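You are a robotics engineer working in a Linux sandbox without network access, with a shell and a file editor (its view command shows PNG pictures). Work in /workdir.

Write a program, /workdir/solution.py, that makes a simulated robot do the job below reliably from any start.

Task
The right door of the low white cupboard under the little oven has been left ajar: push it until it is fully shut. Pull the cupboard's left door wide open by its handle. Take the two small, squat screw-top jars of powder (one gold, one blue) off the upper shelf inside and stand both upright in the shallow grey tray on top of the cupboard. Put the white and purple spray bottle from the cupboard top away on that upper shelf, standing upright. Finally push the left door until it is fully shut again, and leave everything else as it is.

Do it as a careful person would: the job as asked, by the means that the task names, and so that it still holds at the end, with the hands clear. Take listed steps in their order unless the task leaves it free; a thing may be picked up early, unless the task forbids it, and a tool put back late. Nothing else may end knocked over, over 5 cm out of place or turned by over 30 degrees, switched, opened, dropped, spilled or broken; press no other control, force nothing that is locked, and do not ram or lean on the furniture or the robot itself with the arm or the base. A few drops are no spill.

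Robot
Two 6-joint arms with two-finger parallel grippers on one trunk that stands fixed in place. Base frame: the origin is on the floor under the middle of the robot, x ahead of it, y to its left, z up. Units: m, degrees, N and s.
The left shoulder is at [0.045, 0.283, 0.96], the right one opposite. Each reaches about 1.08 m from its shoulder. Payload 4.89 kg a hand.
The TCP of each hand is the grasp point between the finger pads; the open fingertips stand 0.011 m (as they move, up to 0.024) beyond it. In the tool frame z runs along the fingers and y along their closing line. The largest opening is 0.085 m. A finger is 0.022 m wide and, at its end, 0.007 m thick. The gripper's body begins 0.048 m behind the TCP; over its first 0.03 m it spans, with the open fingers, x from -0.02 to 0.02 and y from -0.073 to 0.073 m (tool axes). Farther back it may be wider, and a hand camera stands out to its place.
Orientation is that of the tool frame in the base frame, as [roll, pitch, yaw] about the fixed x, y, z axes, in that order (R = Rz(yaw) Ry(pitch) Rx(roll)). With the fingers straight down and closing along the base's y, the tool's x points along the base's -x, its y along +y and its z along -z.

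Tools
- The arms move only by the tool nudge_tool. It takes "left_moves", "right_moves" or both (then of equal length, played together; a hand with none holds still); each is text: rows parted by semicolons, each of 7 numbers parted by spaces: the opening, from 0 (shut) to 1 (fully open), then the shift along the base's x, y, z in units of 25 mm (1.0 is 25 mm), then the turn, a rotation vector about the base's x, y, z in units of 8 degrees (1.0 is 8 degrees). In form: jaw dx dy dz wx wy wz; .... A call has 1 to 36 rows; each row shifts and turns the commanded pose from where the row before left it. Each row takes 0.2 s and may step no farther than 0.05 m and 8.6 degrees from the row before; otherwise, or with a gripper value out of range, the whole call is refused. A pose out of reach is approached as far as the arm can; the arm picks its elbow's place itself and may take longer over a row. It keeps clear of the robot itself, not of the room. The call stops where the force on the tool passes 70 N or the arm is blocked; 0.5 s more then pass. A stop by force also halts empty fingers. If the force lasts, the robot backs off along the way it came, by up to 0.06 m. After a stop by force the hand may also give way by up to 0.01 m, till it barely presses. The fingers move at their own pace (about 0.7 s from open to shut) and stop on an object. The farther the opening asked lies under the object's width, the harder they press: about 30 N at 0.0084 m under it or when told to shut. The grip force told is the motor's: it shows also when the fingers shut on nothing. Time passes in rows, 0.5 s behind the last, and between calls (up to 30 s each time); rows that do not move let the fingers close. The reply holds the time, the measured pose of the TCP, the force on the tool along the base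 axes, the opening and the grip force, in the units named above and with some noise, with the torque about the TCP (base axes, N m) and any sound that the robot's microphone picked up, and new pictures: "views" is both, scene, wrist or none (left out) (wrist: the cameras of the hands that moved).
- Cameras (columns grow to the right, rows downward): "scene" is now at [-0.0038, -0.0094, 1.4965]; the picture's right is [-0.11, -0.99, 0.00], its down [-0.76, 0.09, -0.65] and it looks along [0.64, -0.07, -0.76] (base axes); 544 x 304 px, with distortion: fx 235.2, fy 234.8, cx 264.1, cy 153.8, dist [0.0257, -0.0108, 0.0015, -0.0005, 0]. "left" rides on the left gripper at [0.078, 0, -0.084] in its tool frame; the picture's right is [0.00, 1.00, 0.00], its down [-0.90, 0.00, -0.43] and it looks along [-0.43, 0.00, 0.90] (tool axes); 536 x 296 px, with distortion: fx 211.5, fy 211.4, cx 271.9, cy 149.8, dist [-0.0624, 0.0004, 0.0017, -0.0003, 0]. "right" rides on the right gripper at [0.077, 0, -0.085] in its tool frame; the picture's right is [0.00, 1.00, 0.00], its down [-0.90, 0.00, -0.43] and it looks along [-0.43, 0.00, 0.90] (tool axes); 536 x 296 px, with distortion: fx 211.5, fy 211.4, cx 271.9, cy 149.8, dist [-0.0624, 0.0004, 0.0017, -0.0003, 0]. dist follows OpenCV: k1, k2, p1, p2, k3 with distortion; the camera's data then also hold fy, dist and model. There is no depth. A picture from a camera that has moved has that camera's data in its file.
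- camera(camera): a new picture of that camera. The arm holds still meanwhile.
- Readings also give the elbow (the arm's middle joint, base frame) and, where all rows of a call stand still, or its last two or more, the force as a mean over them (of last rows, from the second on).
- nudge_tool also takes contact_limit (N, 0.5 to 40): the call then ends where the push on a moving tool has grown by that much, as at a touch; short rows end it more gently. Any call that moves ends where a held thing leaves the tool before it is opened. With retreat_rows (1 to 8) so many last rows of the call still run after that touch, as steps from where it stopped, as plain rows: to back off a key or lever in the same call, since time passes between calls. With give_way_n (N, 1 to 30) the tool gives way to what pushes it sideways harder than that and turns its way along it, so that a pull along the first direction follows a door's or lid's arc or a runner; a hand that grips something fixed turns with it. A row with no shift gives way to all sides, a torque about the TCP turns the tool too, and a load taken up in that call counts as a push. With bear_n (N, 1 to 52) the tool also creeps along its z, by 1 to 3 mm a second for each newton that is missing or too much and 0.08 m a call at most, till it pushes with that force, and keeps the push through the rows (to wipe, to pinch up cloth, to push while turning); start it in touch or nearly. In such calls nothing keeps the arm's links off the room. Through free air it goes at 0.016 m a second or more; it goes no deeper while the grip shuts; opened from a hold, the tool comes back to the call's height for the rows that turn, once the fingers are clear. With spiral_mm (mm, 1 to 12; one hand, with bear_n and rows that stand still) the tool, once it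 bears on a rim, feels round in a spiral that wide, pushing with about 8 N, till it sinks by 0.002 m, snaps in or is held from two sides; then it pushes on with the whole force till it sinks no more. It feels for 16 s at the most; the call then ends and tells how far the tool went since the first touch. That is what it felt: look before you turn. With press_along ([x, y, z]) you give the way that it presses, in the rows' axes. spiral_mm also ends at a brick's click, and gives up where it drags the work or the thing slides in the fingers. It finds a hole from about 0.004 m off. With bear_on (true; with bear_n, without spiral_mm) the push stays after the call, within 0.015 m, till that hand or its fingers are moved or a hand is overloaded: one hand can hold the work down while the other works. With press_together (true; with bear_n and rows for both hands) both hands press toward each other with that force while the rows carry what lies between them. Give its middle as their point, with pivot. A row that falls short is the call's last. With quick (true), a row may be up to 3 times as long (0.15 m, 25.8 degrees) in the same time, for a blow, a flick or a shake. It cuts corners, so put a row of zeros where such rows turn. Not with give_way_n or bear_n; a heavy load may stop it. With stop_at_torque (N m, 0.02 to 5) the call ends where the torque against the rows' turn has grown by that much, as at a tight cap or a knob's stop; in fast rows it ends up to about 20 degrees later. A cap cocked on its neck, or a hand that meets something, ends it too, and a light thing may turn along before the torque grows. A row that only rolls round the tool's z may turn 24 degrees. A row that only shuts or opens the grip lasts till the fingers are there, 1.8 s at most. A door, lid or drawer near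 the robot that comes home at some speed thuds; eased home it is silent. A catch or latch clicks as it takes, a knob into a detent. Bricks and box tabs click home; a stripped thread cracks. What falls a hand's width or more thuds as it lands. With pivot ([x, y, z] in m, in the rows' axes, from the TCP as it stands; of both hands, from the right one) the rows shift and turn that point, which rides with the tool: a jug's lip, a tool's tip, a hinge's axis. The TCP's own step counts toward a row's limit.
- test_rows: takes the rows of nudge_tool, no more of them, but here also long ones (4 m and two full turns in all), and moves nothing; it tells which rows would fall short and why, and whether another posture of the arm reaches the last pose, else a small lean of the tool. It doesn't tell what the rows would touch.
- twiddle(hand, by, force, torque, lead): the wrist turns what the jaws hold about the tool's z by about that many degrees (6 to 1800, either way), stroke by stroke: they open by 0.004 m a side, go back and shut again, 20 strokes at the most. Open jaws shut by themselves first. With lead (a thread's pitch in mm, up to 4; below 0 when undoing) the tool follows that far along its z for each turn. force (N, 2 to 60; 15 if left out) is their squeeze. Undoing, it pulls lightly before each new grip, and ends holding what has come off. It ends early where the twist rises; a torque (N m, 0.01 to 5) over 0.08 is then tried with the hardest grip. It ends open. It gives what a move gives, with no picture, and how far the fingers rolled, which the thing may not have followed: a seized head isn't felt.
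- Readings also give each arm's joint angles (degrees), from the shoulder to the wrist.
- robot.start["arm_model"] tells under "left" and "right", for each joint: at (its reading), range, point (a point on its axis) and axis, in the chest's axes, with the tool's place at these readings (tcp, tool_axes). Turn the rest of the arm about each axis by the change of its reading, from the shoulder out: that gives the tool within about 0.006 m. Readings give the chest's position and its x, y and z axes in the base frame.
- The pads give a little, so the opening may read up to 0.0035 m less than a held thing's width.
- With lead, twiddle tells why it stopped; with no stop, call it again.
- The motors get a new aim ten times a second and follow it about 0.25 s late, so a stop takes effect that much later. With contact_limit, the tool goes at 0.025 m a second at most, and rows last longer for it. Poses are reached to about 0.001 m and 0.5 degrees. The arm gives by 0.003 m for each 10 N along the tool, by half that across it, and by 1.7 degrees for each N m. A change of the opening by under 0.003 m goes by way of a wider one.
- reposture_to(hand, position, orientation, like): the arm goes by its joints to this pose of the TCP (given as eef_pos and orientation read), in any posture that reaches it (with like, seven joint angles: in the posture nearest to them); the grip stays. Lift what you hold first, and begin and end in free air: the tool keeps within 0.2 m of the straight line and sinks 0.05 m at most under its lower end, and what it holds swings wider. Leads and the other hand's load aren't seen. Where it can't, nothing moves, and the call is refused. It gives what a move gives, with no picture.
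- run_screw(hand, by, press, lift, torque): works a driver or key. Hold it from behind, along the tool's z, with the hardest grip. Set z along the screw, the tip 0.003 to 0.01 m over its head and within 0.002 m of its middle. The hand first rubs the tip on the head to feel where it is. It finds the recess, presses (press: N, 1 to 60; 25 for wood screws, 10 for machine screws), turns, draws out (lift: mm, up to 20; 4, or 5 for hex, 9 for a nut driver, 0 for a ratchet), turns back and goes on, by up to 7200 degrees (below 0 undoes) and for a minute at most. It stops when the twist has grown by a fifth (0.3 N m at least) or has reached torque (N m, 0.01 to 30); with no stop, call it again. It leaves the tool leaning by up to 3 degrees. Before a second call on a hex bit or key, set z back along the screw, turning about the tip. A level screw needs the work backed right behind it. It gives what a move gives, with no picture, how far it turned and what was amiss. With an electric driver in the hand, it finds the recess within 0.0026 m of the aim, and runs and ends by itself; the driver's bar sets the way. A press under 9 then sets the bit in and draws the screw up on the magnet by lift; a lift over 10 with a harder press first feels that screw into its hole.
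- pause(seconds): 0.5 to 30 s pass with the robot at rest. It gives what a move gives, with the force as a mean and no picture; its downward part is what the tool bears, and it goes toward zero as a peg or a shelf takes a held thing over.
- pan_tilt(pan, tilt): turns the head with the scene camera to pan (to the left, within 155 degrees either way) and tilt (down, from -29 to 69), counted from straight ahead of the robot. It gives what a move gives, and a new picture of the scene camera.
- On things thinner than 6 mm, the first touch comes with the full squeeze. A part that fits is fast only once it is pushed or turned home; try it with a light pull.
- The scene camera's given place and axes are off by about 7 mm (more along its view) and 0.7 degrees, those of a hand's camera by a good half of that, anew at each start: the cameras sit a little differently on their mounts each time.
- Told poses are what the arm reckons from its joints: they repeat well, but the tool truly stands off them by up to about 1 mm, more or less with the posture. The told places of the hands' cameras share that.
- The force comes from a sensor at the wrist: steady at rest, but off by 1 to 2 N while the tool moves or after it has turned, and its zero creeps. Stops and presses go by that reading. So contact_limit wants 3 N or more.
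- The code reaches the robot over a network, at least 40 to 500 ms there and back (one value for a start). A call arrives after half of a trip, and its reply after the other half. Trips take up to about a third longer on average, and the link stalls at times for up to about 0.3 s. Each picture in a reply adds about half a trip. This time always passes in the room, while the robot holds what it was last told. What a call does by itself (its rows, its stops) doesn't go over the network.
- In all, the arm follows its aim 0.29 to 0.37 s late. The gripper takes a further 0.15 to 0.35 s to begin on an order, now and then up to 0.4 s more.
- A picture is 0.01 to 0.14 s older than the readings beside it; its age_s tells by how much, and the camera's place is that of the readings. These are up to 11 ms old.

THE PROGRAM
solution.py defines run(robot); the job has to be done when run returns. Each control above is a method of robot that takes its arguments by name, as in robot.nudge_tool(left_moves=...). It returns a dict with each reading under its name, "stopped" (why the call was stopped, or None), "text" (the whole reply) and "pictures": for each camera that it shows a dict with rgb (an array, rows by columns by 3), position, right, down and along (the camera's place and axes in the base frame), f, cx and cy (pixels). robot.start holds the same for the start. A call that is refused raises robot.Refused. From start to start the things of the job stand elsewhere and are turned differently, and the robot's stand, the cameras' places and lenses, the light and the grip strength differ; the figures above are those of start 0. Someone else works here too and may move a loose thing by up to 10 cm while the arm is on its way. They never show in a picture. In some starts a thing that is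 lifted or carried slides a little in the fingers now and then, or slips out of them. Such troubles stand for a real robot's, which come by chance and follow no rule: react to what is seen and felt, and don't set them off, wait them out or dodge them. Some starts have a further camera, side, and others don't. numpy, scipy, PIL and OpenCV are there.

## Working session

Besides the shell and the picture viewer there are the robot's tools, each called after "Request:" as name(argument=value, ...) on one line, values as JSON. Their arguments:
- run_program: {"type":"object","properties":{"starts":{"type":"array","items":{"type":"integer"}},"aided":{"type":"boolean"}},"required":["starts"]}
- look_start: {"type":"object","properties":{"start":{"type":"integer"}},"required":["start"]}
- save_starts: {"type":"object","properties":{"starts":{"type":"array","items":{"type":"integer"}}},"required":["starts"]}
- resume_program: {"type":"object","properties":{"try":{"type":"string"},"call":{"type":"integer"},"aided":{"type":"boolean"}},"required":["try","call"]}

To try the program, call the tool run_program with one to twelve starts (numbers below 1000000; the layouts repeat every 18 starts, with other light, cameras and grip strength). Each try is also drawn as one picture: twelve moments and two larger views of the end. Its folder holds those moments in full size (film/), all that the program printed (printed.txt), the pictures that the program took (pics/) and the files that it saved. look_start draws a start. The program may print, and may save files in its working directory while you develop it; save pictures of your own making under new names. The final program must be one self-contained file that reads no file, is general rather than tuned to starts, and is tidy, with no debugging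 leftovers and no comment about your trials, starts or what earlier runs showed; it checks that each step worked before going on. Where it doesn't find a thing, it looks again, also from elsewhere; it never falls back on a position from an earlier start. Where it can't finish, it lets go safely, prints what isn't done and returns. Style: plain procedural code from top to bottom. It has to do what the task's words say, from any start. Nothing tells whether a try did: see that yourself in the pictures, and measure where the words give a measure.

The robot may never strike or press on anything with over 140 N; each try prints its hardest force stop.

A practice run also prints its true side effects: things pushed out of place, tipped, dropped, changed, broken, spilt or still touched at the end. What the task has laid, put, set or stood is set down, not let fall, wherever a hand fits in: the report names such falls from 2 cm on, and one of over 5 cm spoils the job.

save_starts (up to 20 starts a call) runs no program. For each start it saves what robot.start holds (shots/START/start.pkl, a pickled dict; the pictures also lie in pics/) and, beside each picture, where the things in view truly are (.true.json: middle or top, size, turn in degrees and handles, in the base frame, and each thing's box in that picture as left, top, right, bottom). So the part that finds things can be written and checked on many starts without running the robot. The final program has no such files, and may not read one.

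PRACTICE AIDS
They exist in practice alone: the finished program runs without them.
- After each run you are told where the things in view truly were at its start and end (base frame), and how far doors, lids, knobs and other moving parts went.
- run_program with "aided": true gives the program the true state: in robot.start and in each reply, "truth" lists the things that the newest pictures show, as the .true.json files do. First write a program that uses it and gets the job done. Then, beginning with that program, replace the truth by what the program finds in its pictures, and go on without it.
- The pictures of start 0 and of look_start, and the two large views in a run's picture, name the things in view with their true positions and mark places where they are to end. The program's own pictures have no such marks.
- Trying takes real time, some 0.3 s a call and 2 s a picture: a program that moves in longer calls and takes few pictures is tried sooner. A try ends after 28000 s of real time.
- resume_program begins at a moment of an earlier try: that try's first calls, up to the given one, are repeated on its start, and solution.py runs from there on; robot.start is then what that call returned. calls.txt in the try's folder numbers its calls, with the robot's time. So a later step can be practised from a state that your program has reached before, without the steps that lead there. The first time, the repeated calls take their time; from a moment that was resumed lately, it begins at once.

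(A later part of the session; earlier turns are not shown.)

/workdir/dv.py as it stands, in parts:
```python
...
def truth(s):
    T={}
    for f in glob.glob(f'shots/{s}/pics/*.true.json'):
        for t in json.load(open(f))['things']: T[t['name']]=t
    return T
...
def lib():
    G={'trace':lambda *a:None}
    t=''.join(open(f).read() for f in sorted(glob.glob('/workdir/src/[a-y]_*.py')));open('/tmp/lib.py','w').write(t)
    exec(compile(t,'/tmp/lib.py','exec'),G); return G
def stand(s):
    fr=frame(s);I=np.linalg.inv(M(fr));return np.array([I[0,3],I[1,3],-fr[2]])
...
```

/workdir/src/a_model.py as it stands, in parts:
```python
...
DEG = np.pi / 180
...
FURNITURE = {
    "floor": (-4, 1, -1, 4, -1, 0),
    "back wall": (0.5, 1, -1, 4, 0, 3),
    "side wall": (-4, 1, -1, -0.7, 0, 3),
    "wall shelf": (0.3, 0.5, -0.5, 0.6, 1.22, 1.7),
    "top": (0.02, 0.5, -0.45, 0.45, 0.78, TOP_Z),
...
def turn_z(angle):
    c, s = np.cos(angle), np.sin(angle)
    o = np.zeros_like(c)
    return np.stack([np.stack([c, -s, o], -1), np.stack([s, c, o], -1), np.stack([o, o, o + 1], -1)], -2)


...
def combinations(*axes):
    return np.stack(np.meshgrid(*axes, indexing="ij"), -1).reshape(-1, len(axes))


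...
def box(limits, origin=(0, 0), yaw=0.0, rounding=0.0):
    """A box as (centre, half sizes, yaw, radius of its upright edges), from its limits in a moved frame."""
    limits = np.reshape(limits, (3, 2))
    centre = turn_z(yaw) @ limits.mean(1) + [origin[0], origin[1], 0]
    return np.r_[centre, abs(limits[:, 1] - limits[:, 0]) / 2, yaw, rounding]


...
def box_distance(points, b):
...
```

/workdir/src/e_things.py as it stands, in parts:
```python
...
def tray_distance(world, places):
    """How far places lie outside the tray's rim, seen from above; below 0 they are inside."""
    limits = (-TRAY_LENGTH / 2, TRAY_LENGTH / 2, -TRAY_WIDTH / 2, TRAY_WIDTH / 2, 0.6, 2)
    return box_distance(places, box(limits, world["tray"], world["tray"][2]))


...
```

```bash
cd /workdir; cat src/e_things.py src/c_seeing.py
```

```text
# ---------------------------------------------------------------- taking and setting down

def item_box(item, margin=0.0):
    radius, foot = KINDS[item["kind"]]["radius"] + margin, item["foot"]
    return box((-radius, radius, -radius, radius, foot[2], foot[2] + KINDS[item["kind"]]["height"]), foot, rounding=radius)


def note_loose_things(world):
    """Put the tray, the jars and the bottle among the things to keep clear of, as they were last seen."""
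    things = {name: thing for name, thing in world["things"].items() if not name.startswith("loose")}
    x, y = TRAY_LENGTH / 2, TRAY_WIDTH / 2
    for i, rim in enumerate([(-x, x, y - 0.004, y), (-x, x, -y, 0.004 - y), (x - 0.004, x, -y, y), (-x, 0.004 - x, -y, y)]):
        things[f"loose rim {i}"] = box(rim + (TOP_Z, TOP_Z + TRAY_HEIGHT), world["tray"], world["tray"][2])
    world["things"] = {**things, **{f"loose {id(item)}": item_box(item) for item in world["items"]}}


def forget(world, item, margin=0.0):
    """Have a thing looked for anew; till then the arms keep clear of its last place, by the margin."""
    world["items"] = [other for other in world["items"] if other is not item]
    world["things"] = {**world["things"], f"loose {id(item)}": item_box(item, margin)}


def load_balls(grip):
    """Balls, in the tool's frame, that cover a held thing, also when it has slid down a little."""
    radius, height = KINDS[grip["kind"]]["radius"], KINDS[grip["kind"]]["height"]
    up = hand_axes(0.0, grip["pitch"], grip["flip"])[2]
    return [(*(up * (z - grip["hold"]) + grip["short"] * UP), radius + 0.003)
            for z in np.linspace(0.004, height - 0.018, int(height / 0.025) + 1)]


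def rate_moves(world, grip, places, axes, checks):
    """Postures and a score for runs of tool poses. A check is (which poses, opening, load, allowed touches)."""
    q = joints_for(world, grip["hand"], places, axes[..., None, :, :] + np.zeros(places.shape + (3,)), grip["branch"])
    gap = np.where(reachable(q), 0.035, -1.0)
    for which, width, load, touch in checks:
        kept = gap > 0
        gap[kept] = np.minimum(gap[kept], clearance(world, grip["hand"], q[kept][:, which], width, load, touch).min(1))
    score = 0.4 * gap + np.minimum(gap, 0.012) + 0.04 * np.minimum(joint_room(q).min(-1), 0.25)
    return q, np.where(gap > 0.002, score, -1.0)


def rate_picks(world, grip, item):
    """Ways to take a thing: postures before it, at it and with it lifted, for each heading of the hand."""
    axes = hand_axes(np.arange(-180, 180, 6) * DEG, grip["pitch"], grip["flip"])
    at = item["foot"] + grip["hold"] * UP - grip["short"] * axes[:, None, :, 2]
    places = at - np.array([APPROACH, APPROACH / 2, 0, 0])[:, None] * axes[:, None, :, 2] + np.outer([0, 0, 0, LIFT], UP)
    name = f"loose {id(item)}"
    touch = [("tip", "top"), ("tip", "shelf"), ("tip", name), ("finger", name), ("palm", name), ("load", name)]
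    checks = [([0, 1, 2], READY_JAWS, (), touch), ([3], HELD_JAWS, load_balls(grip), touch)]
    return rate_moves(world, grip, places, axes, checks)


def rate_puts(world, grip, spots):
    """Ways to set a thing down: postures over, at and back from each spot, for each heading of the hand."""
    axes = hand_axes(np.arange(-120, 121, 6) * DEG, grip["pitch"], grip["flip"])
    offsets = np.outer([LIFT, 0, 0.015, 0.03], UP) - np.array([0, 0, APPROACH / 2, APPROACH])[:, None] * axes[:, None, :, 2]
    places = spots[:, None, None, :3] + grip["hold"] * UP - grip["short"] * axes[:, None, :, 2] + offsets
    checks = [([1, 2, 3], RELEASE_JAWS, (), [("tip", "top"), ("tip", "shelf")]), ([0], HELD_JAWS, load_balls(grip), ())]
    q, score = rate_moves(world, grip, places, axes, checks)
    return q, np.where(score > 0, score + spots[:, None, 3], -1.0)


def leave_room(world, hand, spots, puts, score):
    """Rate each spot for a jar also by the best way that it leaves for setting down another."""
    weights, radii, parts = body_balls(RELEASE_JAWS)
    low = np.isin(parts, ["tip", "finger", "palm"])
    centres = shoulder(world, hand) + weights[low] @ link_axes(world, hand, puts[score > 0][:, 1])
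    others, second = spots[np.nonzero(score > 0)[0], :3], []
    for spot in spots[:, :3]:
        gap = (box_distance(centres, item_box({"kind": "jar", "foot": spot})) - radii[low]).min(1)
        gap = np.minimum(gap, norm(others - spot) - 2 * KINDS["jar"]["radius"])
        second.append((score[score > 0] + 1.2 * np.minimum(gap - 0.018, 0))[gap > 0.005].max(initial=0))
    return np.where(score > 0, (score + np.array(second)[:, None]) / 2, -1.0)


def plan_grip(world, item, spots, more=False, short=0.0):
    """Choose a hand and a grip, so far short of a thing's middle, that take it and set it down at one of the spots."""
    kind = KINDS[item["kind"]]
    plans = []
    for hand in SIDE:
        for branch, flip, pitch in combinations([1, -1], [1, -1], kind["pitches"]):
            if item["kind"] == "bottle" and flip > 0 and pitch > 26:
                continue  # the camera would meet the spray button
            grip = {"kind": item["kind"], "hand": hand, "branch": branch, "flip": flip, "pitch": pitch * DEG,
                    "short": short, "hold": kind["hold"]}
            picks, pick_score = rate_picks(world, grip, item)
            if pick_score.max() < 0:
                continue
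            puts, put_score = rate_puts(world, grip, spots)
            put_score = (leave_room(world, hand, spots, puts, put_score) if more else put_score).ravel()
            change = abs(picks[:, None, 3] - puts[..., 0, :].reshape(-1, 6))
            score = (pick_score[:, None] + put_score - 0.002 * change[..., 4:].sum(-1) + 0.005 * flip
                     - 0.0002 * abs(pitch - kind["best pitch"]) - (change[..., 5] > np.pi))
            pick, put = np.unravel_index(np.argmax(score), score.shape)
            if score[pick, put] > -0.5:
                plans.append({**grip, "pick": picks[pick], "put": puts.reshape(-1, 4, 6)[put], "score": score[pick, put]})
    return max(plans, key=lambda plan: plan["score"], default=None)


def tray_spots(world):
    """Places for a jar in the tray, as (x, y, z, liking)."""
    local = combinations(np.linspace(-0.056, 0.056, 11), [-0.016, 0, 0.016], [0])
    room = np.minimum(TRAY_LENGTH / 2 - abs(local[:, 0]), TRAY_WIDTH / 2 - abs(local[:, 1]))
    x, y, yaw = world["tray"]
    return free_spots(world, local @ turn_z(yaw).T + [x, y, TOP_Z + TRAY_FLOOR], 0.7 * np.minimum(room, 0.05))


def shelf_spots(world):
    """Places for the bottle on the shelf, well behind the door."""
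    places = combinations([0.075, 0.1, 0.125], np.linspace(0.1, 0.34, 5), [SHELF_Z])
    return free_spots(world, places, 0.3 * np.minimum(places[:, 0], 0.11) + 0.05 * np.minimum(places[:, 1], 0.22))


def free_spots(world, places, liking):
    apart = np.min([norm(places - item["foot"]) for item in world["items"]] + [np.full(len(places), 0.07)], 0)
    return np.c_[places, liking + 0.3 * apart][apart > 0.048]


def aside_spots(world, grip):
    """Places on the cupboard top where the bottle is out of the way of an arm at the tray."""
    places = combinations(np.linspace(0.06, 0.3, 7), np.linspace(0.09, 0.41, 9), [TOP_Z])
    weights, radii, _ = body_balls(FULL_OPENING)
    centres = shoulder(world, grip["hand"]) + weights @ link_axes(world, grip["hand"], grip["put"])
    gap = np.array([(box_distance(centres, item_box({"kind": "bottle", "foot": place})) - radii).min()
                    for place in places])
    usable = (tray_distance(world, places) > 0.04) & (gap > 0.03)
    return free_spots(world, places[usable], 0.2 * np.minimum(gap[usable], 0.13))


def near_spots(world):
    """Free places on the cupboard top, the nearer to its front and middle the better."""
    places = combinations(np.linspace(0.06, 0.24, 7), np.linspace(0.09, 0.41, 9), [TOP_Z])
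    places = places[tray_distance(world, places) > 0.04]
    return free_spots(world, places, 0.1 - 0.2 * abs(places[:, 0] - 0.1) - 0.05 * abs(places[:, 1] - 0.25))


def tray_distance(world, places):
    """How far places lie outside the tray's rim, seen from above; below 0 they are inside."""
    limits = (-TRAY_LENGTH / 2, TRAY_LENGTH / 2, -TRAY_WIDTH / 2, TRAY_WIDTH / 2, 0.6, 2)
    return box_distance(places, box(limits, world["tray"], world["tray"][2]))


def holding(world):
    return world["grip"] is not None and opening(world, world["grip"]["hand"]) > 0.006


def check_hold(world):
    """Make sure that the hand still holds its thing, and see and feel how far the bottle has slid down in it."""
    grip = world["grip"]
    hand = grip["hand"]
    if not holding(world):
        raise Failed(f"the {grip['kind']} is not in the hand")
    if grip["kind"] == "bottle":
        place, axes = pose(world, hand)
        holds = np.arange(max(grip["hold"], BOTTLE_NECK * (opening(world, hand) < 0.033)), 0.16, 0.002)
        view = look({**world, "load": dict.fromkeys(SIDE, ())}, hand)
        scores = cap_scores(world, view, "bottle", place + grip["short"] * axes[:, 2] - np.outer(holds, UP))
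        hold = holds[np.argmax(np.maximum(scores, 0.25))]
        trace("hold", hold, scores.max())
        if hold > grip["hold"] + 0.007:
            grip["hold"] = hold
            world["load"][hand] = load_balls(grip)


def vantage(world, hand, posture, target):
    """A posture farther back or higher up, from which the hand's camera sees a place past the fingers."""
    place, axes = tool_pose(world, hand, posture)
    backs = place + combinations([0, 0.05, 0.09, 0.13], [0, 0.04, 0.08, 0.12]) @ [-unit(axes[:, 2] * [1, 1, 0]), UP]
    q = joints_for(world, hand, backs, axes, np.sign(posture[4]))
    gap = np.minimum(clearance(world, hand, q, opening(world, hand), world["load"][hand]), joint_room(q))
    sight = np.minimum(unit((target - backs) @ axes - HAND_CAMERA) @ CLEAR_SIGHT, 0.99)
    return q[np.argmax(np.minimum(gap, 0.02) + 10 * np.minimum(gap, 0.008) + 0.01 * norm(backs - place) + 0.06 * sight
                       - (abs(q - posture).max(1) > 1.2))]


def take(world, item, grip):
    """Grasp a thing and lift it, seeing at each stage of the way that it is still in its place."""
    hand, planned = grip["hand"], item["foot"]
    trace("take", item["kind"], hand, grip["branch"], grip["flip"], grip["pitch"] / DEG, grip["short"], grip["score"])
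    set_jaws(world, hand, READY_JAWS)
    for posture in (vantage(world, hand, grip["pick"][0], cap_centre(item)), grip["pick"][0]):
        travel(world, hand, posture)
        view = look(world, hand)
        if not (still_there(world, view, item) or hidden(world, view, item)):
            forget(world, item, 0.1)
            raise Failed(f"the {item['kind']} is no longer where it was")
    off = item["foot"] - planned
    note_loose_things(world)
    if norm(off) > 0.01:
        raise Failed(f"the {item['kind']} is not quite where it was")
    forget(world, item)
    places, axes = tool_pose(world, hand, grip["pick"])
    places += axes[2, :, 1] * dot(off, axes[2, :, 1]) if grip["short"] else off
    if follow(world, hand, places[1:3], axes[1:3], 0.3, contact_limit=5):
        follow(world, hand, places[:1], axes[:1], 0.3)
        raise Failed(f"the hand met something before the {item['kind']}")
    set_jaws(world, hand, 0)
    world["load"][hand], world["grip"] = load_balls(grip), dict(grip)
    if holding(world):
        peek(world, hand)
        shift_tool(world, hand, LIFT * UP, 0.2)
        peek(world, hand)
    check_hold(world)
    note_loose_things(world)
    if world["grip"]["hold"] > grip["hold"] + 0.028:
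        world["grip"] = grip
        set_down(world, grip["pick"][::-1])
        raise Failed(f"the {item['kind']} slid too far down in the fingers to be carried")


def plan_put(world, spots, more=False):
    """The postures for setting the held thing down on the best of the spots."""
    grip = world["grip"]
    puts, score = rate_puts(world, grip, spots)
    score = leave_room(world, grip["hand"], spots, puts, score) if more else score
    change = abs(puts[..., 0, :] - joints(world, grip["hand"]))
    score = score - 0.002 * change[..., 4:].sum(-1) - (change[..., 5] > np.pi)
    if score.max(initial=-1) < -0.5:
        raise Failed(f"there is no room to set the {grip['kind']} down")
    return puts.reshape(-1, 4, 6)[np.argmax(score)]


def bring(world, posture):
    carry(world, world["grip"]["hand"], posture)
    check_hold(world)


def set_down(world, postures, beside_rim=False):
    """Lower the held thing until it stands, let go, draw back and see that it has stayed upright."""
    grip = world["grip"]
    hand = grip["hand"]
    peek(world, hand)
    places, axes = tool_pose(world, hand, postures)
    landed = (follow(world, hand, [places[1] + 0.012 * UP], axes[1], 0.1, contact_limit=4)
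              or follow(world, hand, [places[1] - 0.008 * UP], axes[1], 0.025, contact_limit=3.5))
    trace("landed", pose(world, hand)[0] - places[1], force(world, hand), bool(landed))
    too_high = max(pose(world, hand)[0][2] - places[1, 2] - 0.014, 0)
    if not (landed and holding(world)) or (too_high and beside_rim):
        follow(world, hand, places[:1], axes[:1], 0.2)
        raise Failed(f"the {grip['kind']} did not come down on its spot")
    set_jaws(world, hand, RELEASE_JAWS)
    world["load"][hand], world["grip"] = (), None
    follow(world, hand, places[2:] + too_high * UP, axes[2:], 0.25)
    item = {"kind": grip["kind"], "foot": places[1] - grip["hold"] * UP + grip["short"] * axes[1, :, 2]}
    world["items"].append(item)
    standing = still_there(world, look(world, hand), item)
    note_loose_things(world)
    if not standing:
        forget(world, item, 0.02)
        raise Failed(f"the {item['kind']} does not stand where it was set down")


def put_on(world, spots):
    """Stand the held thing on the best of the spots, allowing for any slide in the fingers on the way."""
    hold = None
    while hold != world["grip"]["hold"]:
        hold, postures = world["grip"]["hold"], plan_put(world, spots)
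        bring(world, postures[0])
    set_down(world, postures)


def put_in_tray(world, more):
    """Stand the held jar in the tray, following the tray wherever the cameras show it on the way."""
    hand = world["grip"]["hand"]
    for trust in (0.1, 0.12, 0.16, 0.22):
        postures = plan_put(world, tray_spots(world), more)
        for posture in (vantage(world, hand, postures[0], np.r_[world["tray"][:2], TOP_Z]), postures[0]):
            bring(world, posture)
            tray = spot_tray(world, [head_look(world), look(world, hand)], trust)
            if tray is not None and not same_tray(tray, world["tray"]):
                break
        else:
            return set_down(world, postures, beside_rim=True)
        world["tray"] = tray
        note_loose_things(world)
        if not more:
            break  # the first jar has to be found anew
    raise Failed("the tray is no longer where it was")




# ---------------------------------------------------------------- finding things in pictures

def door_angle(world, view, door):
    """The angle at which a door's outline and plain face fit a picture, or None where none does."""
    red, green, blue = np.log(view["rgb"]).transpose(2, 0, 1)
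    slopes = [ndimage.gaussian_filter((green + blue) / 2, 0.8, order=order) for order in ((0, 1), (1, 0))]
    marked = (np.hypot(*slopes) > 0.03) | (ndimage.gaussian_filter(red - blue, 1.5) > 0.4)
    solid = {name: thing for name, thing in world["things"].items() if name != door + " door"}
    angles = np.arange(0, 110, 0.25)[:, None] * DEG
    along, z = combinations(np.linspace(0.04, 0.36, 9), np.linspace(0.13, 0.75, 60)).T
    face = door_point(door, angles, along, -DOOR_THICK / 2, z)
    score = -2 * (sample(marked, project(world, view, face)) & in_sight(world, view, face, solid)).mean(1)
    score *= np.minimum(np.ptp(project(world, view, face[:, 30::60])[..., 0], axis=1) / 30, 1) ** 2
    for start, end in [((0.1, DOOR_HIGH), (0.44, DOOR_HIGH)), ((0.1, DOOR_LOW), (0.44, DOOR_LOW)),
                       ((DOOR_WIDTH, 0.1), (DOOR_WIDTH, 0.78))]:
        along, z = np.linspace(start, end, 30).T
        for out in (0, -DOOR_THICK):
            points = door_point(door, angles, along, out, z)
            pixels, across = across_edges(world, view, points, points[:, -1:] - points[:, :1])
            slope = np.stack([sample(image, pixels) for image in slopes], -1)
            edge = np.maximum(abs(dot(slope, across)) - 2 * abs(dot(slope[..., ::-1] * [1, -1], across)), 0)
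            score += np.where(in_sight(world, view, points, solid), edge / (edge + 0.02), 0.1).mean(1) / 6
    angle = angles[np.argmax(score), 0]
    return None if score.max() < 0.25 else angle if angle > 5 * DEG else 0.0


def tray_scores(world, views, trays):
    """How well the tray fits the pictures in each pose, by the shades across its walls and its pale rim."""
    outward = np.repeat(turn_z(np.arange(4) * np.pi / 2)[..., 0], [7, 11, 7, 11], 0)
    spread = np.tile(np.r_[np.linspace(-0.04, 0.04, 7), np.linspace(-0.075, 0.075, 11)], 2)
    wall = outward * [TRAY_LENGTH / 2, TRAY_WIDTH / 2, 0] + np.cross(UP, outward) * spread[:, None]
    turn = np.swapaxes(turn_z(trays[:, 2]), 1, 2)
    wall, outward = wall @ turn + vec(trays[:, :1], trays[:, 1:2], TOP_Z), outward @ turn
    solid = {"oven": world["things"]["oven"], **dict(enumerate(map(item_box, world["items"])))}
    total, count = 0, 5
    for view in views:
        facing = np.sign(dot(camera_pose(world, view)[0] - wall, outward - 0.15 * UP))
        pixels = np.array([project(world, view, wall + 0.001 * ((out + toward * facing[..., None]) * outward + z * UP))
                           for out, toward, z in TRAY_PROBES])
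        ground, skirt, foot, low, high, rim, past, beyond = sample(10 * np.log(view["rgb"].mean(2)), pixels)
        near = np.average(np.tanh([rim - low, rim - past, skirt - low, 2 * rim - low - past, 2 * rim - high - past,
                                   ground + high - 2 * foot, skirt + low - 2 * foot]), 0)
        far = np.average(np.tanh([rim - low, foot + rim - 2 * high, ground - high, ground - skirt, ground + rim - 2 * foot,
                                  rim + beyond - 2 * past]), 0, [3, 2, 1, 1, 1, 1])
        seen = in_sight(world, view, wall + 0.01 * UP, solid) & sample(view["free"], pixels[[0, -1]]).all(0)
        plain = (wall[..., 0] < 0.48) & (wall[..., 1] < 0.44) & (np.min([ground, foot, high, past], 0) > -12)
        total += (np.where(facing > 0, near, far) * seen * plain).sum(1)
        count += (seen * np.where(plain, 1, 0.5)).sum(1)
    return total / count - (box_distance(wall + 0.1 * UP, solid["oven"]).min(1) < -0.01)


def cap_centre(item):
    return item["foot"] + np.mean(KINDS[item["kind"]]["cap"][1:]) * UP


def cap_scores(world, view, kind, feet):
    """How well a jar's black lid or the bottle's purple collar fits a picture, for each place of the foot."""
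    radius, low, high = KINDS[kind]["cap"]
    centres = cap_centre({"kind": kind, "foot": feet})
    far_rim = np.array([100, 120, 140, 160, 180] if kind == "jar" else [100, 115])
    round_cap = np.r_[far_rim, -far_rim, np.linspace(-80, 80, 7), 88, -88][:, None] * DEG
    along_cap = np.r_[[1] * 2 * len(far_rim), [-1] * 7, 0, 0][:, None] * (high - low) / 2
    red, green, blue = np.log(view["rgb"] + 0.05).transpose(2, 0, 1)
    image = 2.5 * np.minimum(1.5 * (red - green), blue - green) if kind == "bottle" else -np.maximum(red, blue)
    to_camera = camera_pose(world, view)[0] - centres[:, None]
    side = unit(np.cross(UP, to_camera))
    outline = radius * (side * np.sin(round_cap) + np.cross(side, UP) * np.cos(round_cap))
    middle = project(world, view, centres)[:, None]
    spokes = project(world, view, centres[:, None] + outline + UP * np.sign(to_camera) * along_cap) - middle
    solid = {name: thing for name, thing in world["things"].items() if not name.startswith("loose")}
    reach = np.multiply.outer([0.1, 0.4], spokes) + unit(spokes)
    inner, outer = middle + spokes - reach, middle + spokes + reach
    seen = in_sight(world, view, centres, solid)[:, None] & sample(view["free"], inner) & sample(view["free"], outer)
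    contrast, seen = (np.tanh(sample(image, inner) - sample(image, outer)) * seen).sum(0), seen.sum(0)
    fit = contrast.mean(1) / (seen.mean(1) + 0.3)
    return fit - 0.7 * abs(contrast - fit[:, None] * seen).mean(1) / (seen.mean(1) + 1e-9)


def same_tray(a, b):
    return norm(a[..., :2] - b[:2]) + 0.06 * abs(np.sin(a[..., 2] - b[2])) < 0.012


def spot_tray(world, views, trust=0.0):
    """The tray's pose (x, y, yaw), or None where the pictures do not show it; trust favours its last pose."""
    def score_of(trays):
        return tray_scores(world, views, trays) + (trust and trust * same_tray(trays, world["tray"]))

    steps = (0.012, 0.012, 10 * DEG)
    poses = combinations(np.arange(0.04, 0.45, steps[0]), np.arange(0.04, 0.44, steps[1]), np.arange(0, np.pi, steps[2]))
    tray, score = best_fit(score_of, np.vstack([poses, world["tray"]]) if trust else poses, steps)
    trace("tray", tray, score, trust)
    return tray if score > 0.3 else None


def tray_in_place(world, view):
    tray = spot_tray(world, [view], trust=0.15)
    return tray is not None and same_tray(tray, world["tray"])


def spot_item(world, view, kind, area, enough, others=()):
    """A jar or bottle, not among the others, that stands in an area (x0, x1, y0, y1, z), or None."""
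    def score_of(places):
        feet = vec(*places.T, area[4])
        taken = np.any([norm(feet - item["foot"]) < 0.035 for item in others], 0)
        return cap_scores(world, view, kind, feet) - taken

    lids = [cap_centre(item) for item in others if item["kind"] == "jar"]
    view = {**view, "free": view["free"] & ~covered(world, view, lids, [0.022] * len(lids))}
    places = combinations(np.arange(area[0], area[1], 0.005), np.arange(area[2], area[3], 0.005))
    place, score = best_fit(score_of, places, (0.005, 0.005))
    trace(kind, view["camera"], np.r_[place, area[4]], score)
    return {"kind": kind, "foot": np.r_[place, area[4]]} if score > enough else None


def still_there(world, view, item):
    """Whether a new picture shows a thing in its last place; a hand camera's picture also corrects that place."""
    x, y, z = item["foot"]
    enough = 0.12 if item["kind"] == "bottle" and view["camera"] == "scene" else 0.23
    others = [other for other in world["items"] if other is not item]
    found = spot_item(world, view, item["kind"], (x - 0.02, x + 0.021, y - 0.02, y + 0.021, z), enough, others)
    if found is None:
        return False
    ray = unit(cap_centre(item) - camera_pose(world, view)[0])
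    across = np.eye(3) - np.outer(ray, ray)
    miss = across @ (cap_centre(found) - cap_centre(item))
    if view["camera"] != "scene":
        item["foot"] = item["foot"] + np.r_[np.linalg.solve(across[:2, :2] + 0.15 * np.eye(2), miss[:2]), 0]
    return norm(miss) < 0.014


def hidden(world, view, item):
    """Whether most of a thing's cap would be out of the picture or behind something."""
    solid = {name: thing for name, thing in world["things"].items() if name != f"loose {id(item)}"}
    return in_sight(world, view, cap_centre(item) + combinations(*[(-0.015, 0, 0.015)] * 3), solid).mean() < 0.6


def close_look(world, target, distance, dip, hands=tuple(SIDE), heading=0, flip=1):
    """A hand camera's picture of a place, from as near to the wanted side as an arm gets, or None."""
    options = combinations(np.arange(-70, 71, 10), [-10, 0, 10], [0, 0.07, 0.15, 0.3], [1, -1], [1, -1])
    turn, tilt, farther, flips, branch = options.T
    axes = hand_axes((heading + turn) * DEG, (dip + tilt - 15 * flips) * DEG, flips)
    places = target - (distance + farther[:, None]) * (axes @ CLEAR_SIGHT) - axes @ HAND_CAMERA
    liking = 0.02 * flips * flip - 0.0003 * abs(turn) - 0.0005 * abs(tilt) - 0.1 * farther
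    plans = []
    for hand in hands:
        q = joints_for(world, hand, places, axes, branch)
        gap = np.where(joint_room(q) > 0.05, clearance(world, hand, q, FULL_OPENING), -1)
        score = liking + np.minimum(gap, 0.06) + 0.01 * branch * np.sign(joints(world, hand)[4]) - (gap < 0.03)
        plans.append((score.max(), hand, q[np.argmax(score)]))
    score, hand, posture = max(plans, key=lambda plan: plan[0])
    if score < -0.5:
        return None
    park(world, OTHER[hand])
    set_jaws(world, hand, FULL_OPENING)
    travel(world, hand, posture)
    return look(world, hand)


def overview(world):
    """The head's picture of the cupboard, with both arms out of the way; it keeps the doors' angles up to date."""
    park_both(world)
    view = head_look(world)
    for door in SIDE:
        angle = door_angle(world, view, door)
        trace(door, "door", angle and angle / DEG)
        if angle is not None and (door not in world["angle"] or abs(angle - world["angle"][door]) > (2 if angle else 6) * DEG):
            note_door(world, door, angle)
    return view


def find_cupboard(world):
    """Raise both arms, look round for the cupboard, and measure its place and its doors with all three cameras."""
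    for hand in SIDE if not world["rest"] else ():
        go_along(world, hand, np.linspace(joints(world, hand), RAISED, 20))
    pan, views = world["reply"]["head pan, tilt"][0], []
    for turn in (0, 50, -50, 100, -100):
        views.append(turn_head(world, pan + turn, 42))
        world["stand"], world["views"] = guess_stand(world, views)[0], []
        world["mount"] = {camera: np.zeros(6) for camera in MOUNT_PLAY}
        if fit_stand(world, head_look(world), (10, 6, 4, 2)) > 60:
            break
    else:
        raise Failed("the cupboard is not to be seen")
    world["things"]["unseen doors"] = box((-0.3, 0.02, -0.45, 0.45, DOOR_LOW, DOOR_HIGH))
    fit_stand(world, overview(world), (6, 4, 2))
    for door in set(SIDE) - set(world["angle"]):
        view = close_look(world, (-0.1, 0.2 * SIDE[door], 0.6), 0.7, 50)
        angle = view and door_angle(world, view, door)
        if angle is None:
            raise Failed(f"the {door} door is not to be seen")
        note_door(world, door, angle)
    del world["things"]["unseen doors"]
    for hand in SIDE:
        for flip in (-1, 1):
            view = close_look(world, (0.12, 0.22, TOP_Z), 0.42, 52, [hand], flip=flip)
            if view:
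                fit_stand(world, view, (10, 5, 2))
                trace("stand", world["stand"])


def take_stock(world, jars=2):
    """See that the tray, the bottle and so many jars are where they were last seen, or else find them anew."""
    views = [overview(world)]
    if (len(world["items"]) > jars and all(still_there(world, views[0], item) for item in world["items"])
            and tray_in_place(world, views[0])):
        return
    wanted, items, tray = {"bottle": 1, "jar": jars}, [], None
    for heading in (0, 35, -35):
        for area, target, distance, dip in SEARCH_AREAS if jars else SEARCH_AREAS[:1]:
            view = close_look(world, target, distance, dip, heading=heading)
            for kind in wanted if view else ():
                while wanted[kind] and (item := spot_item(world, view, kind, area, 0.38, items)):
                    items.append(item)
                    wanted[kind] -= 1
            if view and area[4] == TOP_Z:
                views.append(view)
                tray = spot_tray({**world, "items": items}, views)
            if tray is not None and not any(wanted.values()):
                world["items"], world["tray"] = items, tray
                note_loose_things(world)
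                return park_both(world)
    raise Failed("not found: " + ", ".join([kind for kind in wanted if wanted[kind]] + ["tray"] * (tray is None)))
```

```bash
cd /workdir; cat src/c_pictures.py src/z_log.py src/z_drop.py; cat build.sh
```

```text
# ---------------------------------------------------------------- pictures

def covered(world, view, centres, radii):
    """The pixels that show one of the balls."""
    place, axes = camera_pose(world, view)
    mask = np.zeros(view["rays"].shape[:2], bool)
    for centre, radius in zip(centres, radii):
        centre = (centre - place) @ axes
        if norm(centre) > radius + 0.02:
            mask |= view["rays"] @ centre.astype(np.float32) > np.sqrt(dot(centre, centre) - radius ** 2)
    return mask


def make_view(world, camera, picture):
    """A picture with its colours evened out, the ray of each pixel, and the pixels that no arm covers."""
    lens = np.array([[picture["f"], 0, picture["cx"]], [0, picture.get("fy", picture["f"]), picture["cy"]], [0, 0, 1]])
    view = {"camera": camera, "lens": lens, "dist": np.array(picture.get("dist", np.zeros(5)), float),
            "place": np.array(picture["position"]), "axes": np.stack([picture[k] for k in ("right", "down", "along")], 1)}
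    rgb = cv2.GaussianBlur(np.asarray(picture["rgb"], np.float32), (0, 0), 0.6) + 1
    pixels = np.indices(rgb.shape[:2], float)[::-1].transpose(1, 2, 0).reshape(-1, 1, 2)
    flat = cv2.undistortPointsIter(pixels, lens, view["dist"], None, None, (cv2.TERM_CRITERIA_COUNT, 20, 0))
    view["rays"] = unit(vec(flat[:, 0, 0], flat[:, 0, 1], 1)).reshape(rgb.shape).astype(np.float32)
    centres, radii = map(np.concatenate, zip(*[arm_balls(world, hand) for hand in SIDE]))
    view["free"] = ~covered(world, view, centres, np.minimum(radii + 0.003, 0.065))
    neutral = rgb[(rgb.max(2) < 1.45 * rgb.min(2)) & (rgb[..., 1] >= np.median(rgb[..., 1]))]
    view["rgb"] = rgb / (np.median(neutral, 0) if len(neutral) else 160)
    return view


def look(world, camera):
    return make_view(world, camera, world["robot"].camera(camera=camera)["pictures"][camera])


def turn_head(world, pan, tilt):
    world["reply"] = world["robot"].pan_tilt(pan=float(np.clip(pan, -150, 150)), tilt=float(np.clip(tilt, -25, 68)))
    return make_view(world, "scene", world["reply"]["pictures"]["scene"])


def head_look(world, target=(0.0, 0.1, 0.6)):
    x, y, yaw = world["stand"]
    sight = (np.array(target) - [x, y, HEAD_Z]) @ turn_z(yaw)
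    return turn_head(world, np.arctan2(sight[1], sight[0]) / DEG, np.arctan2(-sight[2], norm(sight[:2])) / DEG)


def camera_pose(world, view):
    """Place and axes (right, down, along) of the camera, allowing for how it sits on its mount."""
    (x, y, yaw), mount = world["stand"], world["mount"][view["camera"]]
    axes = turn_z(yaw) @ view["axes"]
    return turn_z(yaw) @ view["place"] + [x, y, 0] + axes @ mount[:3], axes @ Rotation.from_rotvec(mount[3:]).as_matrix()


def project(world, view, points):
    """Pixels of points; those behind the camera or far off to a side come out at (-9, -9)."""
    place, axes = camera_pose(world, view)
    x, y, z = np.moveaxis((points - place) @ axes, -1, 0)
    ahead = x * x + y * y < 3.5 * z * abs(z)
    x, y = x / np.where(ahead, z, 1), y / np.where(ahead, z, 1)
    k1, k2, p1, p2, k3 = view["dist"]
    r = x * x + y * y
    spread = 1 + r * (k1 + r * (k2 + r * k3)) + 2 * (p1 * y + p2 * x)
    pixels = np.stack([x * spread + p2 * r, y * spread + p1 * r], -1) * view["lens"].diagonal()[:2] + view["lens"][:2, 2]
    return np.where(ahead[..., None], pixels, -9.0)


def sample(image, pixels):
    return ndimage.map_coordinates(image, [pixels[..., 1], pixels[..., 0]], order=0 if image.dtype == bool else 1)


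def ray_depth(origin, rays, b):
    """How far along the rays a box begins; infinite where they miss it."""
    origin, rays = (origin - b[:3]) @ turn_z(b[6]), rays @ turn_z(b[6]) + 1e-12
    near, far = 0, np.inf
    for axis in range(3):
        middle, half = -origin[axis] / rays[..., axis], b[3 + axis] / abs(rays[..., axis])
        near, far = np.maximum(near, middle - half), np.minimum(far, middle + half)
    return np.where(near < far, near, np.inf)


def in_sight(world, view, points, things=None):
    """Which points are in the picture with neither an arm nor a solid thing before them."""
    place = camera_pose(world, view)[0]
    rays, depth = unit(points - place), norm(points - place)
    seen = sample(view["free"], project(world, view, points))
    for name, thing in (world["things"] if things is None else things).items():
        if name not in AIRY:
            seen &= ray_depth(place, rays, thing) > depth - 0.012
    return seen


def across_edges(world, view, points, along):
    """Pixels of points on edges that run along the given way, and the picture's direction across them."""
    pixels = project(world, view, points)
    return pixels, unit(project(world, view, points + 0.001 * unit(along)) - pixels)[..., ::-1] * [1, -1]


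def best_fit(score_of, candidates, steps, rounds=4):
    """The best of the candidates after a finer and finer search round the good ones, and its score."""
    around = combinations(*[(-step, 0, step) for step in steps])
    for finer in range(1, rounds + 1):
        good = candidates[np.argsort(-score_of(candidates))[:12 + len(candidates) // 60]]
        candidates = np.unique((good[:, None] + around / 2 ** finer).reshape(-1, len(steps)).round(6), axis=0)
    scores = score_of(candidates)
    return candidates[np.argmax(scores)], scores.max()


# ---------------------------------------------------------------- where the robot stands

def guess_stand(world, views):
    """The stand from which wood, dark and pale surfaces would lie as in the head's pictures, and how well they do."""
    step = 1.5 * DEG
    dips, turns = np.meshgrid(np.arange(10 * DEG, 68 * DEG, step), np.arange(240) * step, indexing="ij")
    rays = hand_axes(turns, dips, 1)[..., 2]
    ahead = np.cos(turns[0]) > 0
    base = {**world, "stand": np.zeros(3)}
    shown = np.zeros((3,) + dips.shape)
    for view in views:
        red, green, blue = view["rgb"].transpose(2, 0, 1)
        wood = (red > 1.3 * blue) & (green > 1.1 * blue)
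        pixels = project(base, view, view["place"] + rays)
        free = sample(view["free"], pixels) & (ray_depth(view["place"], rays, box(TRUNK["beam"])) == np.inf)
        shown[:, free] = [sample(kind, pixels[free]) for kind in (wood, ~wood & (red < 0.45), ~wood & (red >= 0.45))]
    shown /= np.sqrt(shown.sum((1, 2), keepdims=True) + 100)
    spectrum = np.conj(np.fft.rfft(shown / shown.sum()))
    kinds = np.array([kind for kind, _ in SURFACES])

    def matches(place):
        depths = np.array([ray_depth(np.r_[place, HEAD_Z], rays[:, ahead], box(limits)) for _, limits in SURFACES])
        expected = np.full(shown.shape, 0.3)
        expected[:, :, ahead] = kinds[depths.argmin(0)] == np.arange(3)[:, None, None]
        return np.fft.irfft((np.fft.rfft(expected) * spectrum).sum((0, 1)))

    place, score = best_fit(lambda places: np.array([matches(place).max() for place in places]),
                            combinations(np.arange(-1.3, -0.45, 0.08), np.arange(-0.4, 0.9, 0.08)), (0.08, 0.08), 2)
    yaw = wrap(np.argmax(matches(place)) * step)
    return np.r_[place - (turn_z(yaw) @ views[0]["place"])[:2], yaw], score


def find_edges(world, view, reach):
    """Points on the furniture's edges, where the picture shows them within reach pixels, and the way across."""
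    place = camera_pose(world, view)[0]
    offsets = np.arange(-reach - 3, reach + 3.1, 0.25)
    found = []
    for start, end, paler, seen_from, doors in EDGES:
        if dot(place - start, seen_from) < 0 or any(view["angle"].get(door) != 0 for door in doors):
            continue
        points = line(np.array(start), np.array(end), 0.02)
        points = points[in_sight(world, view, points, view["things"])]
        pixels, across = across_edges(world, view, points, np.subtract(end, start))
        spots = pixels[:, None, None] + (offsets[:, None] + 1j * np.arange(-2, 3))[..., None].view(float) @ np.stack(
            [across, across[:, ::-1] * [1, -1]], 1)[:, None]
        profile = sample(view["rgb"][..., 1:].mean(2), spots).mean(2)
        if any(paler):
            side = np.sign(dot(project(world, view, points + 0.002 * np.array(paler)) - pixels, across))
            strength = ndimage.gaussian_filter1d(profile, 2, order=1) * side[:, None] * 4
        else:
            strength = ndimage.gaussian_filter1d(profile, 3, order=2) * 24
        peak = np.argmax(strength * np.exp(-(offsets / reach) ** 2 / 2), 1)
        peak = np.argmax(strength * (abs(np.arange(len(offsets)) - peak[:, None]) <= 4), 1)
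        good = (strength[np.arange(len(peak)), peak] > 0.025) & (abs(offsets[peak]) <= reach)
        good &= sample(view["free"], spots).all((1, 2))
        found.append(np.c_[points, pixels + offsets[peak, None] * across, across][good])
    return np.split(np.vstack(found), [3, 5], 1)


def fit_stand(world, view, reaches=(4, 2)):
    """Add a picture to those from which the stand and the cameras' mounts are fitted; tell how many edge points fit."""
    def adopt(values):
        world["stand"] = values[:3]
        world["mount"] = {name: part * MOUNT_PLAY[name] for name, part in zip(MOUNT_PLAY, values[3:].reshape(-1, 6))}

    def misses(values):
        adopt(values)
        off = np.concatenate([dot(project(world, each, points) - pixels, across)
                              for each, (points, pixels, across) in zip(world["views"], edges)])
        return np.r_[values[3:], (values[:3] - first[:3]) / 0.1, 0.5 * off / (1 + (off / 0.7) ** 2) ** 0.35]

    world["views"].append({**view, "angle": dict(world["angle"]), "things": dict(world["things"])})
    first = values = np.concatenate([world["stand"]] + [world["mount"][name] / MOUNT_PLAY[name] for name in MOUNT_PLAY])
    for reach in reaches:
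        edges = [find_edges(world, each, reach) for each in world["views"]]
        values = least_squares(misses, values, x_scale="jac").x
        adopt(values)
    points, pixels, across = edges[-1]
    return np.sum(abs(dot(project(world, view, points) - pixels, across)) < 1)


# ---- dev logger
import pickle, time
class Rec:
    def __init__(s,r):
        s.r=r; s.start=r.start; s.Refused=r.Refused; s.log=[('start',{},dict(r.start),'')]
    def __getattr__(s,n):
        def f(**k):
            import sys
            fr=sys._getframe(1);names=[]
            while fr and fr.f_code.co_name!='run': names.append(fr.f_code.co_name); fr=fr.f_back
            names='<'.join(names)
            try: o=getattr(s.r,n)(**k)
            except Exception as e:
                print('  #REFUSED',n,names,e); raise
            s.log.append((n,k,dict(o),names))
            if o.get('stopped') and 'as much as was asked' not in o['stopped'] or o.get('heard') not in (None,'click'): print('  #',len(s.log)-1,o.get('time_s'),names,o.get('stopped'),o.get('heard'))
            return o
        return f
_run=run;REC=[]
def run(robot):
    r=Rec(robot);REC[:]=[r];t=time.process_time()
    try: _run(r)
    finally:
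        pickle.dump(r.log,open('log.pkl','wb'))

def trace(*a):
    print(len(REC[0].log)-1,*[np.round(np.array(x,float),3) if isinstance(x,(float,np.floating,np.ndarray)) else x for x in a],file=open('trace.txt','a'))
def peek(w,h): w['robot'].camera(camera=h)

# ---- dev: lay things on their side, as after a slip
PLAN=globals().get('PLAN',{1:50,2:-60,3:55});COUNT=[0]
def spill(world,roll):
    g=world['grip'];h=g['hand'];p,A=pose(world,h)
    f=unit(A[:,2]*[1,1,0]);B=Rotation.from_rotvec(f*roll*DEG).as_matrix()@A
    follow(world,h,[p-UP*(.015 if g['kind']=='jar' else .03)],B,.4,contact_limit=10)
    set_jaws(world,h,.085);follow(world,h,[p-.05*A[:,2]],A,.4);set_jaws(world,h,0)
_take=take
def take(world,item,grip):
    _take(world,item,grip);COUNT[0]+=1
    if COUNT[0] in PLAN: spill(world,PLAN[COUNT[0]]);check_hold(world)
_set_down=set_down
def set_down(world,postures):
    if -COUNT[0] in PLAN: spill(world,PLAN.pop(-COUNT[0]));check_hold(world)
    _set_down(world,postures)
#!/bin/bash
cd /workdir; cat src/[a-y]_*.py "$@" > solution.py; python3 -m py_compile solution.py
python3 lint.py
```

```bash
cd /workdir; kill -- -$(cat /tmp/bash_jobs.1000/7effb2660ce7/pid); sleep 1; cat dv.py; cat > /tmp/q.py <<'E'
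import sys; sys.path.insert(0,'/workdir')
from dv import *
import dv
G=lib();globals().update(G)
for s in range(18):
    T=truth(s);st=dv.stand(s);R=lambda c:turn_z(st[2])@c+[st[0],st[1],0]
    tray=np.r_[R(T['drying tray']['centre'])[:2],T['drying tray']['yaw']*DEG+st[2]];b=np.r_[R(T['mould release spray']['centre'])[:2],.8]
    K=combinations([-.09,0,.09],[-.055,0,.055],[0])@turn_z(tray[2]).T+np.r_[tray[:2],.9]
    print(s,st.round(2),tray.round(3),b.round(3),tray_distance({'tray':tray},b).round(3),box_distance(K,box(FURNITURE['oven'])).min().round(3),K[:,0].max().round(3))
E
timeout 100 python3 /tmp/q.py
```

```text
"""dev helpers (not part of the solution)"""
import json,glob,pickle,numpy as np,cv2
def truth(s):
    T={}
    for f in glob.glob(f'shots/{s}/pics/*.true.json'):
        for t in json.load(open(f))['things']: T[t['name']]=t
    return T
def frame(s):
    T=truth(s%18); a=np.array(T['left cupboard door']['pivot'][:2]); b=np.array(T['right cupboard door']['pivot'][:2])
    d=a-b; yaw=np.arctan2(-d[0],d[1]); c=(a+b)/2
    return np.array([c[0],c[1],yaw])
def M(fr):
    c,s=np.cos(fr[2]),np.sin(fr[2]); return np.array([[c,-s,0,fr[0]],[s,c,0,fr[1]],[0,0,1,0],[0,0,0,1]])
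def load(path):
    p=json.load(open(path[:-4]+'.json')); p={k:(np.array(v,float) if isinstance(v,list) else v) for k,v in p.items()}
    p['rgb']=cv2.imread(path)[:,:,::-1].copy(); return p
def toroom(p,fr):
    T=np.linalg.inv(M(fr)); q=dict(p); q['position']=T[:3,:3]@p['position']+T[:3,3]
    for k in('right','down','along'): q[k]=T[:3,:3]@p[k]
    return q
def proj(p,X):
    X=np.asarray(X,float)-p['position']; z=X@p['along']; x=X@p['right']/z; y=X@p['down']/z
    k1,k2,p1,p2,k3=p.get('dist',np.zeros(5)); r=x*x+y*y; g=1+k1*r+k2*r*r
    u=x*g+2*p1*x*y+p2*(r+2*x*x); v=y*g+p1*(r+2*y*y)+2*p2*x*y
    return np.stack([p['f']*u+p['cx'],p.get('fy',p['f'])*v+p['cy']],-1),(z>0.02)&(r<3.2)
def ray(p,uv):
    K=np.array([[p['f'],0,p['cx']],[0,p.get('fy',p['f']),p['cy']],[0,0,1]])
    n=cv2.undistortPointsIter(np.array(uv,float).reshape(-1,1,2),K,np.array(p.get('dist',np.zeros(5)),float),None,None,(3,50,1e-9)).reshape(-1,2)
    d=n[:,:1]*p['right']+n[:,1:]*p['down']+p['along']; return d/np.linalg.norm(d,axis=1,keepdims=True)
def hit(p,uv,val,ax=2):
    d=ray(p,uv); return p['position']+d*((val-p['position'][ax])/d[:,ax])[:,None]
def tri(obs):
    A=np.zeros((3,3));b=np.zeros(3)
    for p,uv in obs:
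        d=ray(p,uv)[0];P=np.eye(3)-np.outer(d,d);A+=P;b+=P@p['position']
    X=np.linalg.solve(A,b);return X,[np.round(proj(p,X)[0]-uv,1) for p,uv in obs]
def boxedges(b):
    x0,x1,y0,y1,z0,z1=b;E=[]
    for y in(y0,y1):
        for z in(z0,z1):E.append(((x0,y,z),(x1,y,z)))
    for x in(x0,x1):
        for z in(z0,z1):E.append(((x,y0,z),(x,y1,z)))
        for y in(y0,y1):E.append(((x,y,z0),(x,y,z1)))
    return E
def draw(p,edges,sc=2,col=(255,0,0),im=None):
    if im is None: im=cv2.resize(p['rgb'],None,fx=sc,fy=sc,interpolation=cv2.INTER_CUBIC)
    for a,b in edges:
        uv,ok=proj(p,np.linspace(a,b,40));uv=((uv+.5)*sc-.5)*16
        for i in range(39):
            if ok[i] and ok[i+1] and abs(uv[i:i+2]).max()<1e6: cv2.line(im,tuple(uv[i].astype(int)),tuple(uv[i+1].astype(int)),col,1,cv2.LINE_AA,4)
    return im
def save(n,im): cv2.imwrite(n,np.ascontiguousarray(im[:,:,::-1]))
def grid(ims,cols):
    h=max(i.shape[0] for i in ims);w=max(i.shape[1] for i in ims);G=np.zeros((h*((len(ims)+cols-1)//cols),w*cols,3),np.uint8)
    for k,i in enumerate(ims):G[k//cols*h:k//cols*h+i.shape[0],k%cols*w:k%cols*w+i.shape[1]]=i
    return G
np.set_printoptions(precision=4,suppress=True,linewidth=170)
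def lib():
    G={'trace':lambda *a:None}
    t=''.join(open(f).read() for f in sorted(glob.glob('/workdir/src/[a-y]_*.py')));open('/tmp/lib.py','w').write(t)
    exec(compile(t,'/tmp/lib.py','exec'),G); return G
def stand(s):
    fr=frame(s);I=np.linalg.inv(M(fr));return np.array([I[0,3],I[1,3],-fr[2]])
def log(run):
    return pickle.load(open(glob.glob(f'/workdir/runs/{run}/log.pkl')[-1],'rb'))
def things(r):
    t=r.get('truth',[]);t=t if isinstance(t,list) else t['things'];return {x['name']:x for x in t}
def world(G,s,reply):
    w={'stand':stand(s),'reply':reply,'things':{n:G['box'](l) for n,l in G['FURNITURE'].items()},'angle':{},'load':{'left':(),'right':()},'rng':np.random.default_rng(0),'mount':{c:np.zeros(6) for c in('scene','left','right','side')},'views':[],'items':[],'rest':{}}
    G['note_door'](w,'left',0.);G['note_door'](w,'right',np.radians(20));return w
def views(G,run):
    """yield (index, caller, world, view, truth) for each logged picture, with the true stand and door angles"""
    L=log(run);s=int(run.split('start')[1]);w=world(G,s,L[0][2]);T={}
    for i,(n,k,r,nm) in enumerate(L):
        if 'left_joint angles' in r: w['reply']=r
        T.update(things(r))
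        for d in('left','right'):
            if d+' cupboard door' in T: a=T[d+' cupboard door']['now'];G['note_door'](w,d,np.radians(a)*(a>.3))
        for c,p in (r.get('pictures') or {}).items(): yield i,nm,w,G['make_view'](w,c,p),T
def room(s,c):
    st=stand(s);a,b=np.cos(st[2]),np.sin(st[2]);return np.array([a*c[0]-b*c[1]+st[0],b*c[0]+a*c[1]+st[1],c[2]])
def show(v,sc=1): return cv2.resize(np.clip(v['rgb']*170,0,255).astype(np.uint8),None,fx=sc,fy=sc,interpolation=cv2.INTER_CUBIC)
NAMES={'mould release spray':'bottle','jar of gold mica':'jar','jar of blue mica':'jar'}
def cached(G,pat='*'):
    """yield (id, caller, world with true items/tray, view)"""
    for f in sorted(glob.glob(f'/workdir/cache/{pat}.pkl')):
        st,mount,out=pickle.load(open(f,'rb'));R=lambda c:G['turn_z'](st[2])@c+[st[0],st[1],0]
        for i,nm,v,T,th,ang,rep,now in out:
            w={'stand':st,'mount':mount,'things':th,'angle':ang,'reply':rep,'load':{'left':(),'right':()},'T':T,'R':R}
            w['items']=[{'kind':k,'axis':G['UP'],'foot':np.r_[R(T[n]['centre'])[:2],T[n]['foot_top_z'][0]],'now':n in now} for n,k in NAMES.items() if n in T]
            t=T['drying tray'];w['tray']=np.r_[R(t['centre'])[:2],np.radians(t['yaw'])+st[2]]
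            yield f"{f.split('/')[-1][:-4]}:{i}",nm,w,dict(v,rgb=v['rgb'].astype(np.float32),rays=rays(v))

_R={}
def rays(v):
    k=v['lens'].tobytes()
    if k not in _R:
        if len(_R)>8: _R.clear()
        px=np.indices(v['rgb'].shape[:2],float)[::-1].transpose(1,2,0).reshape(-1,1,2);f=cv2.undistortPointsIter(px,v['lens'],v['dist'],None,None,(cv2.TERM_CRITERIA_COUNT,20,0))[:,0]
        f=np.c_[f,np.ones(len(f))];_R[k]=(f/np.linalg.norm(f,axis=1)[:,None]).reshape(v['rgb'].shape).astype(np.float32)
    return _R[k]
0 [-0.74  0.13  0.  ] [ 0.244  0.375 -1.798] [0.058 0.366 0.8  ] 0.124 0.258 0.318
1 [-0.79 -0.02  0.  ] [0.326 0.29  0.384] [0.156 0.215 0.8  ] 0.096 0.189 0.43
2 [-0.99 -0.02 -0.79] [0.152 0.175 0.977] [0.19  0.328 0.8  ] 0.058 0.052 0.248
3 [-0.79  0.48  0.  ] [ 0.32   0.155 -0.017] [0.195 0.415 0.8  ] 0.207 0.081 0.411
4 [-0.79 -0.12  0.  ] [ 0.135  0.118 -0.838] [0.181 0.328 0.8  ] 0.126 -0.003 0.236
5 [-0.69 -0.12  0.  ] [ 0.277  0.242 -1.85 ] [0.221 0.398 0.8  ] 0.061 0.123 0.355
6 [-0.79  0.08  0.  ] [ 0.267  0.241 -0.995] [0.092 0.28  0.8  ] 0.08 0.118 0.362
7 [-0.79  0.08  0.  ] [0.149 0.274 2.862] [0.161 0.392 0.8  ] 0.062 0.18 0.251
8 [-0.69  0.13  0.  ] [ 0.213  0.162 -0.628] [0.091 0.32  0.8  ] 0.101 0.048 0.318
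9 [-0.79  0.08  0.  ] [0.288 0.282 2.758] [0.059 0.396 0.8  ] 0.165 0.18 0.392
10 [-0.84  0.33  0.  ] [ 0.198  0.122 -1.169] [0.246 0.336 0.8  ] 0.115 0.0 0.284
11 [-0.69  0.13  0.  ] [ 0.13   0.228 -0.244] [0.061 0.377 0.8  ] 0.074 0.136 0.231
12 [-0.64  0.23  0.  ] [0.094 0.27  0.332] [0.051 0.428 0.8  ] 0.107 0.196 0.197
13 [-0.74  0.08  0.  ] [0.317 0.336 2.915] [0.085 0.334 0.8  ] 0.135 0.246 0.417
14 [-0.79  0.08  0.  ] [ 0.223  0.22  -2.304] [0.047 0.372 0.8  ] 0.178 0.099 0.324
15 [-0.84 -0.07  0.  ] [0.209 0.172 0.506] [0.271 0.336 0.8  ] 0.073 0.063 0.314
16 [-0.69  0.18  0.  ] [ 0.35   0.226 -1.78 ] [0.084 0.402 0.8  ] 0.243 0.11 0.423
17 [-0.74  0.08  0.  ] [ 0.257  0.14  -3.037] [0.079 0.31  0.8  ] 0.15 0.058 0.352
```

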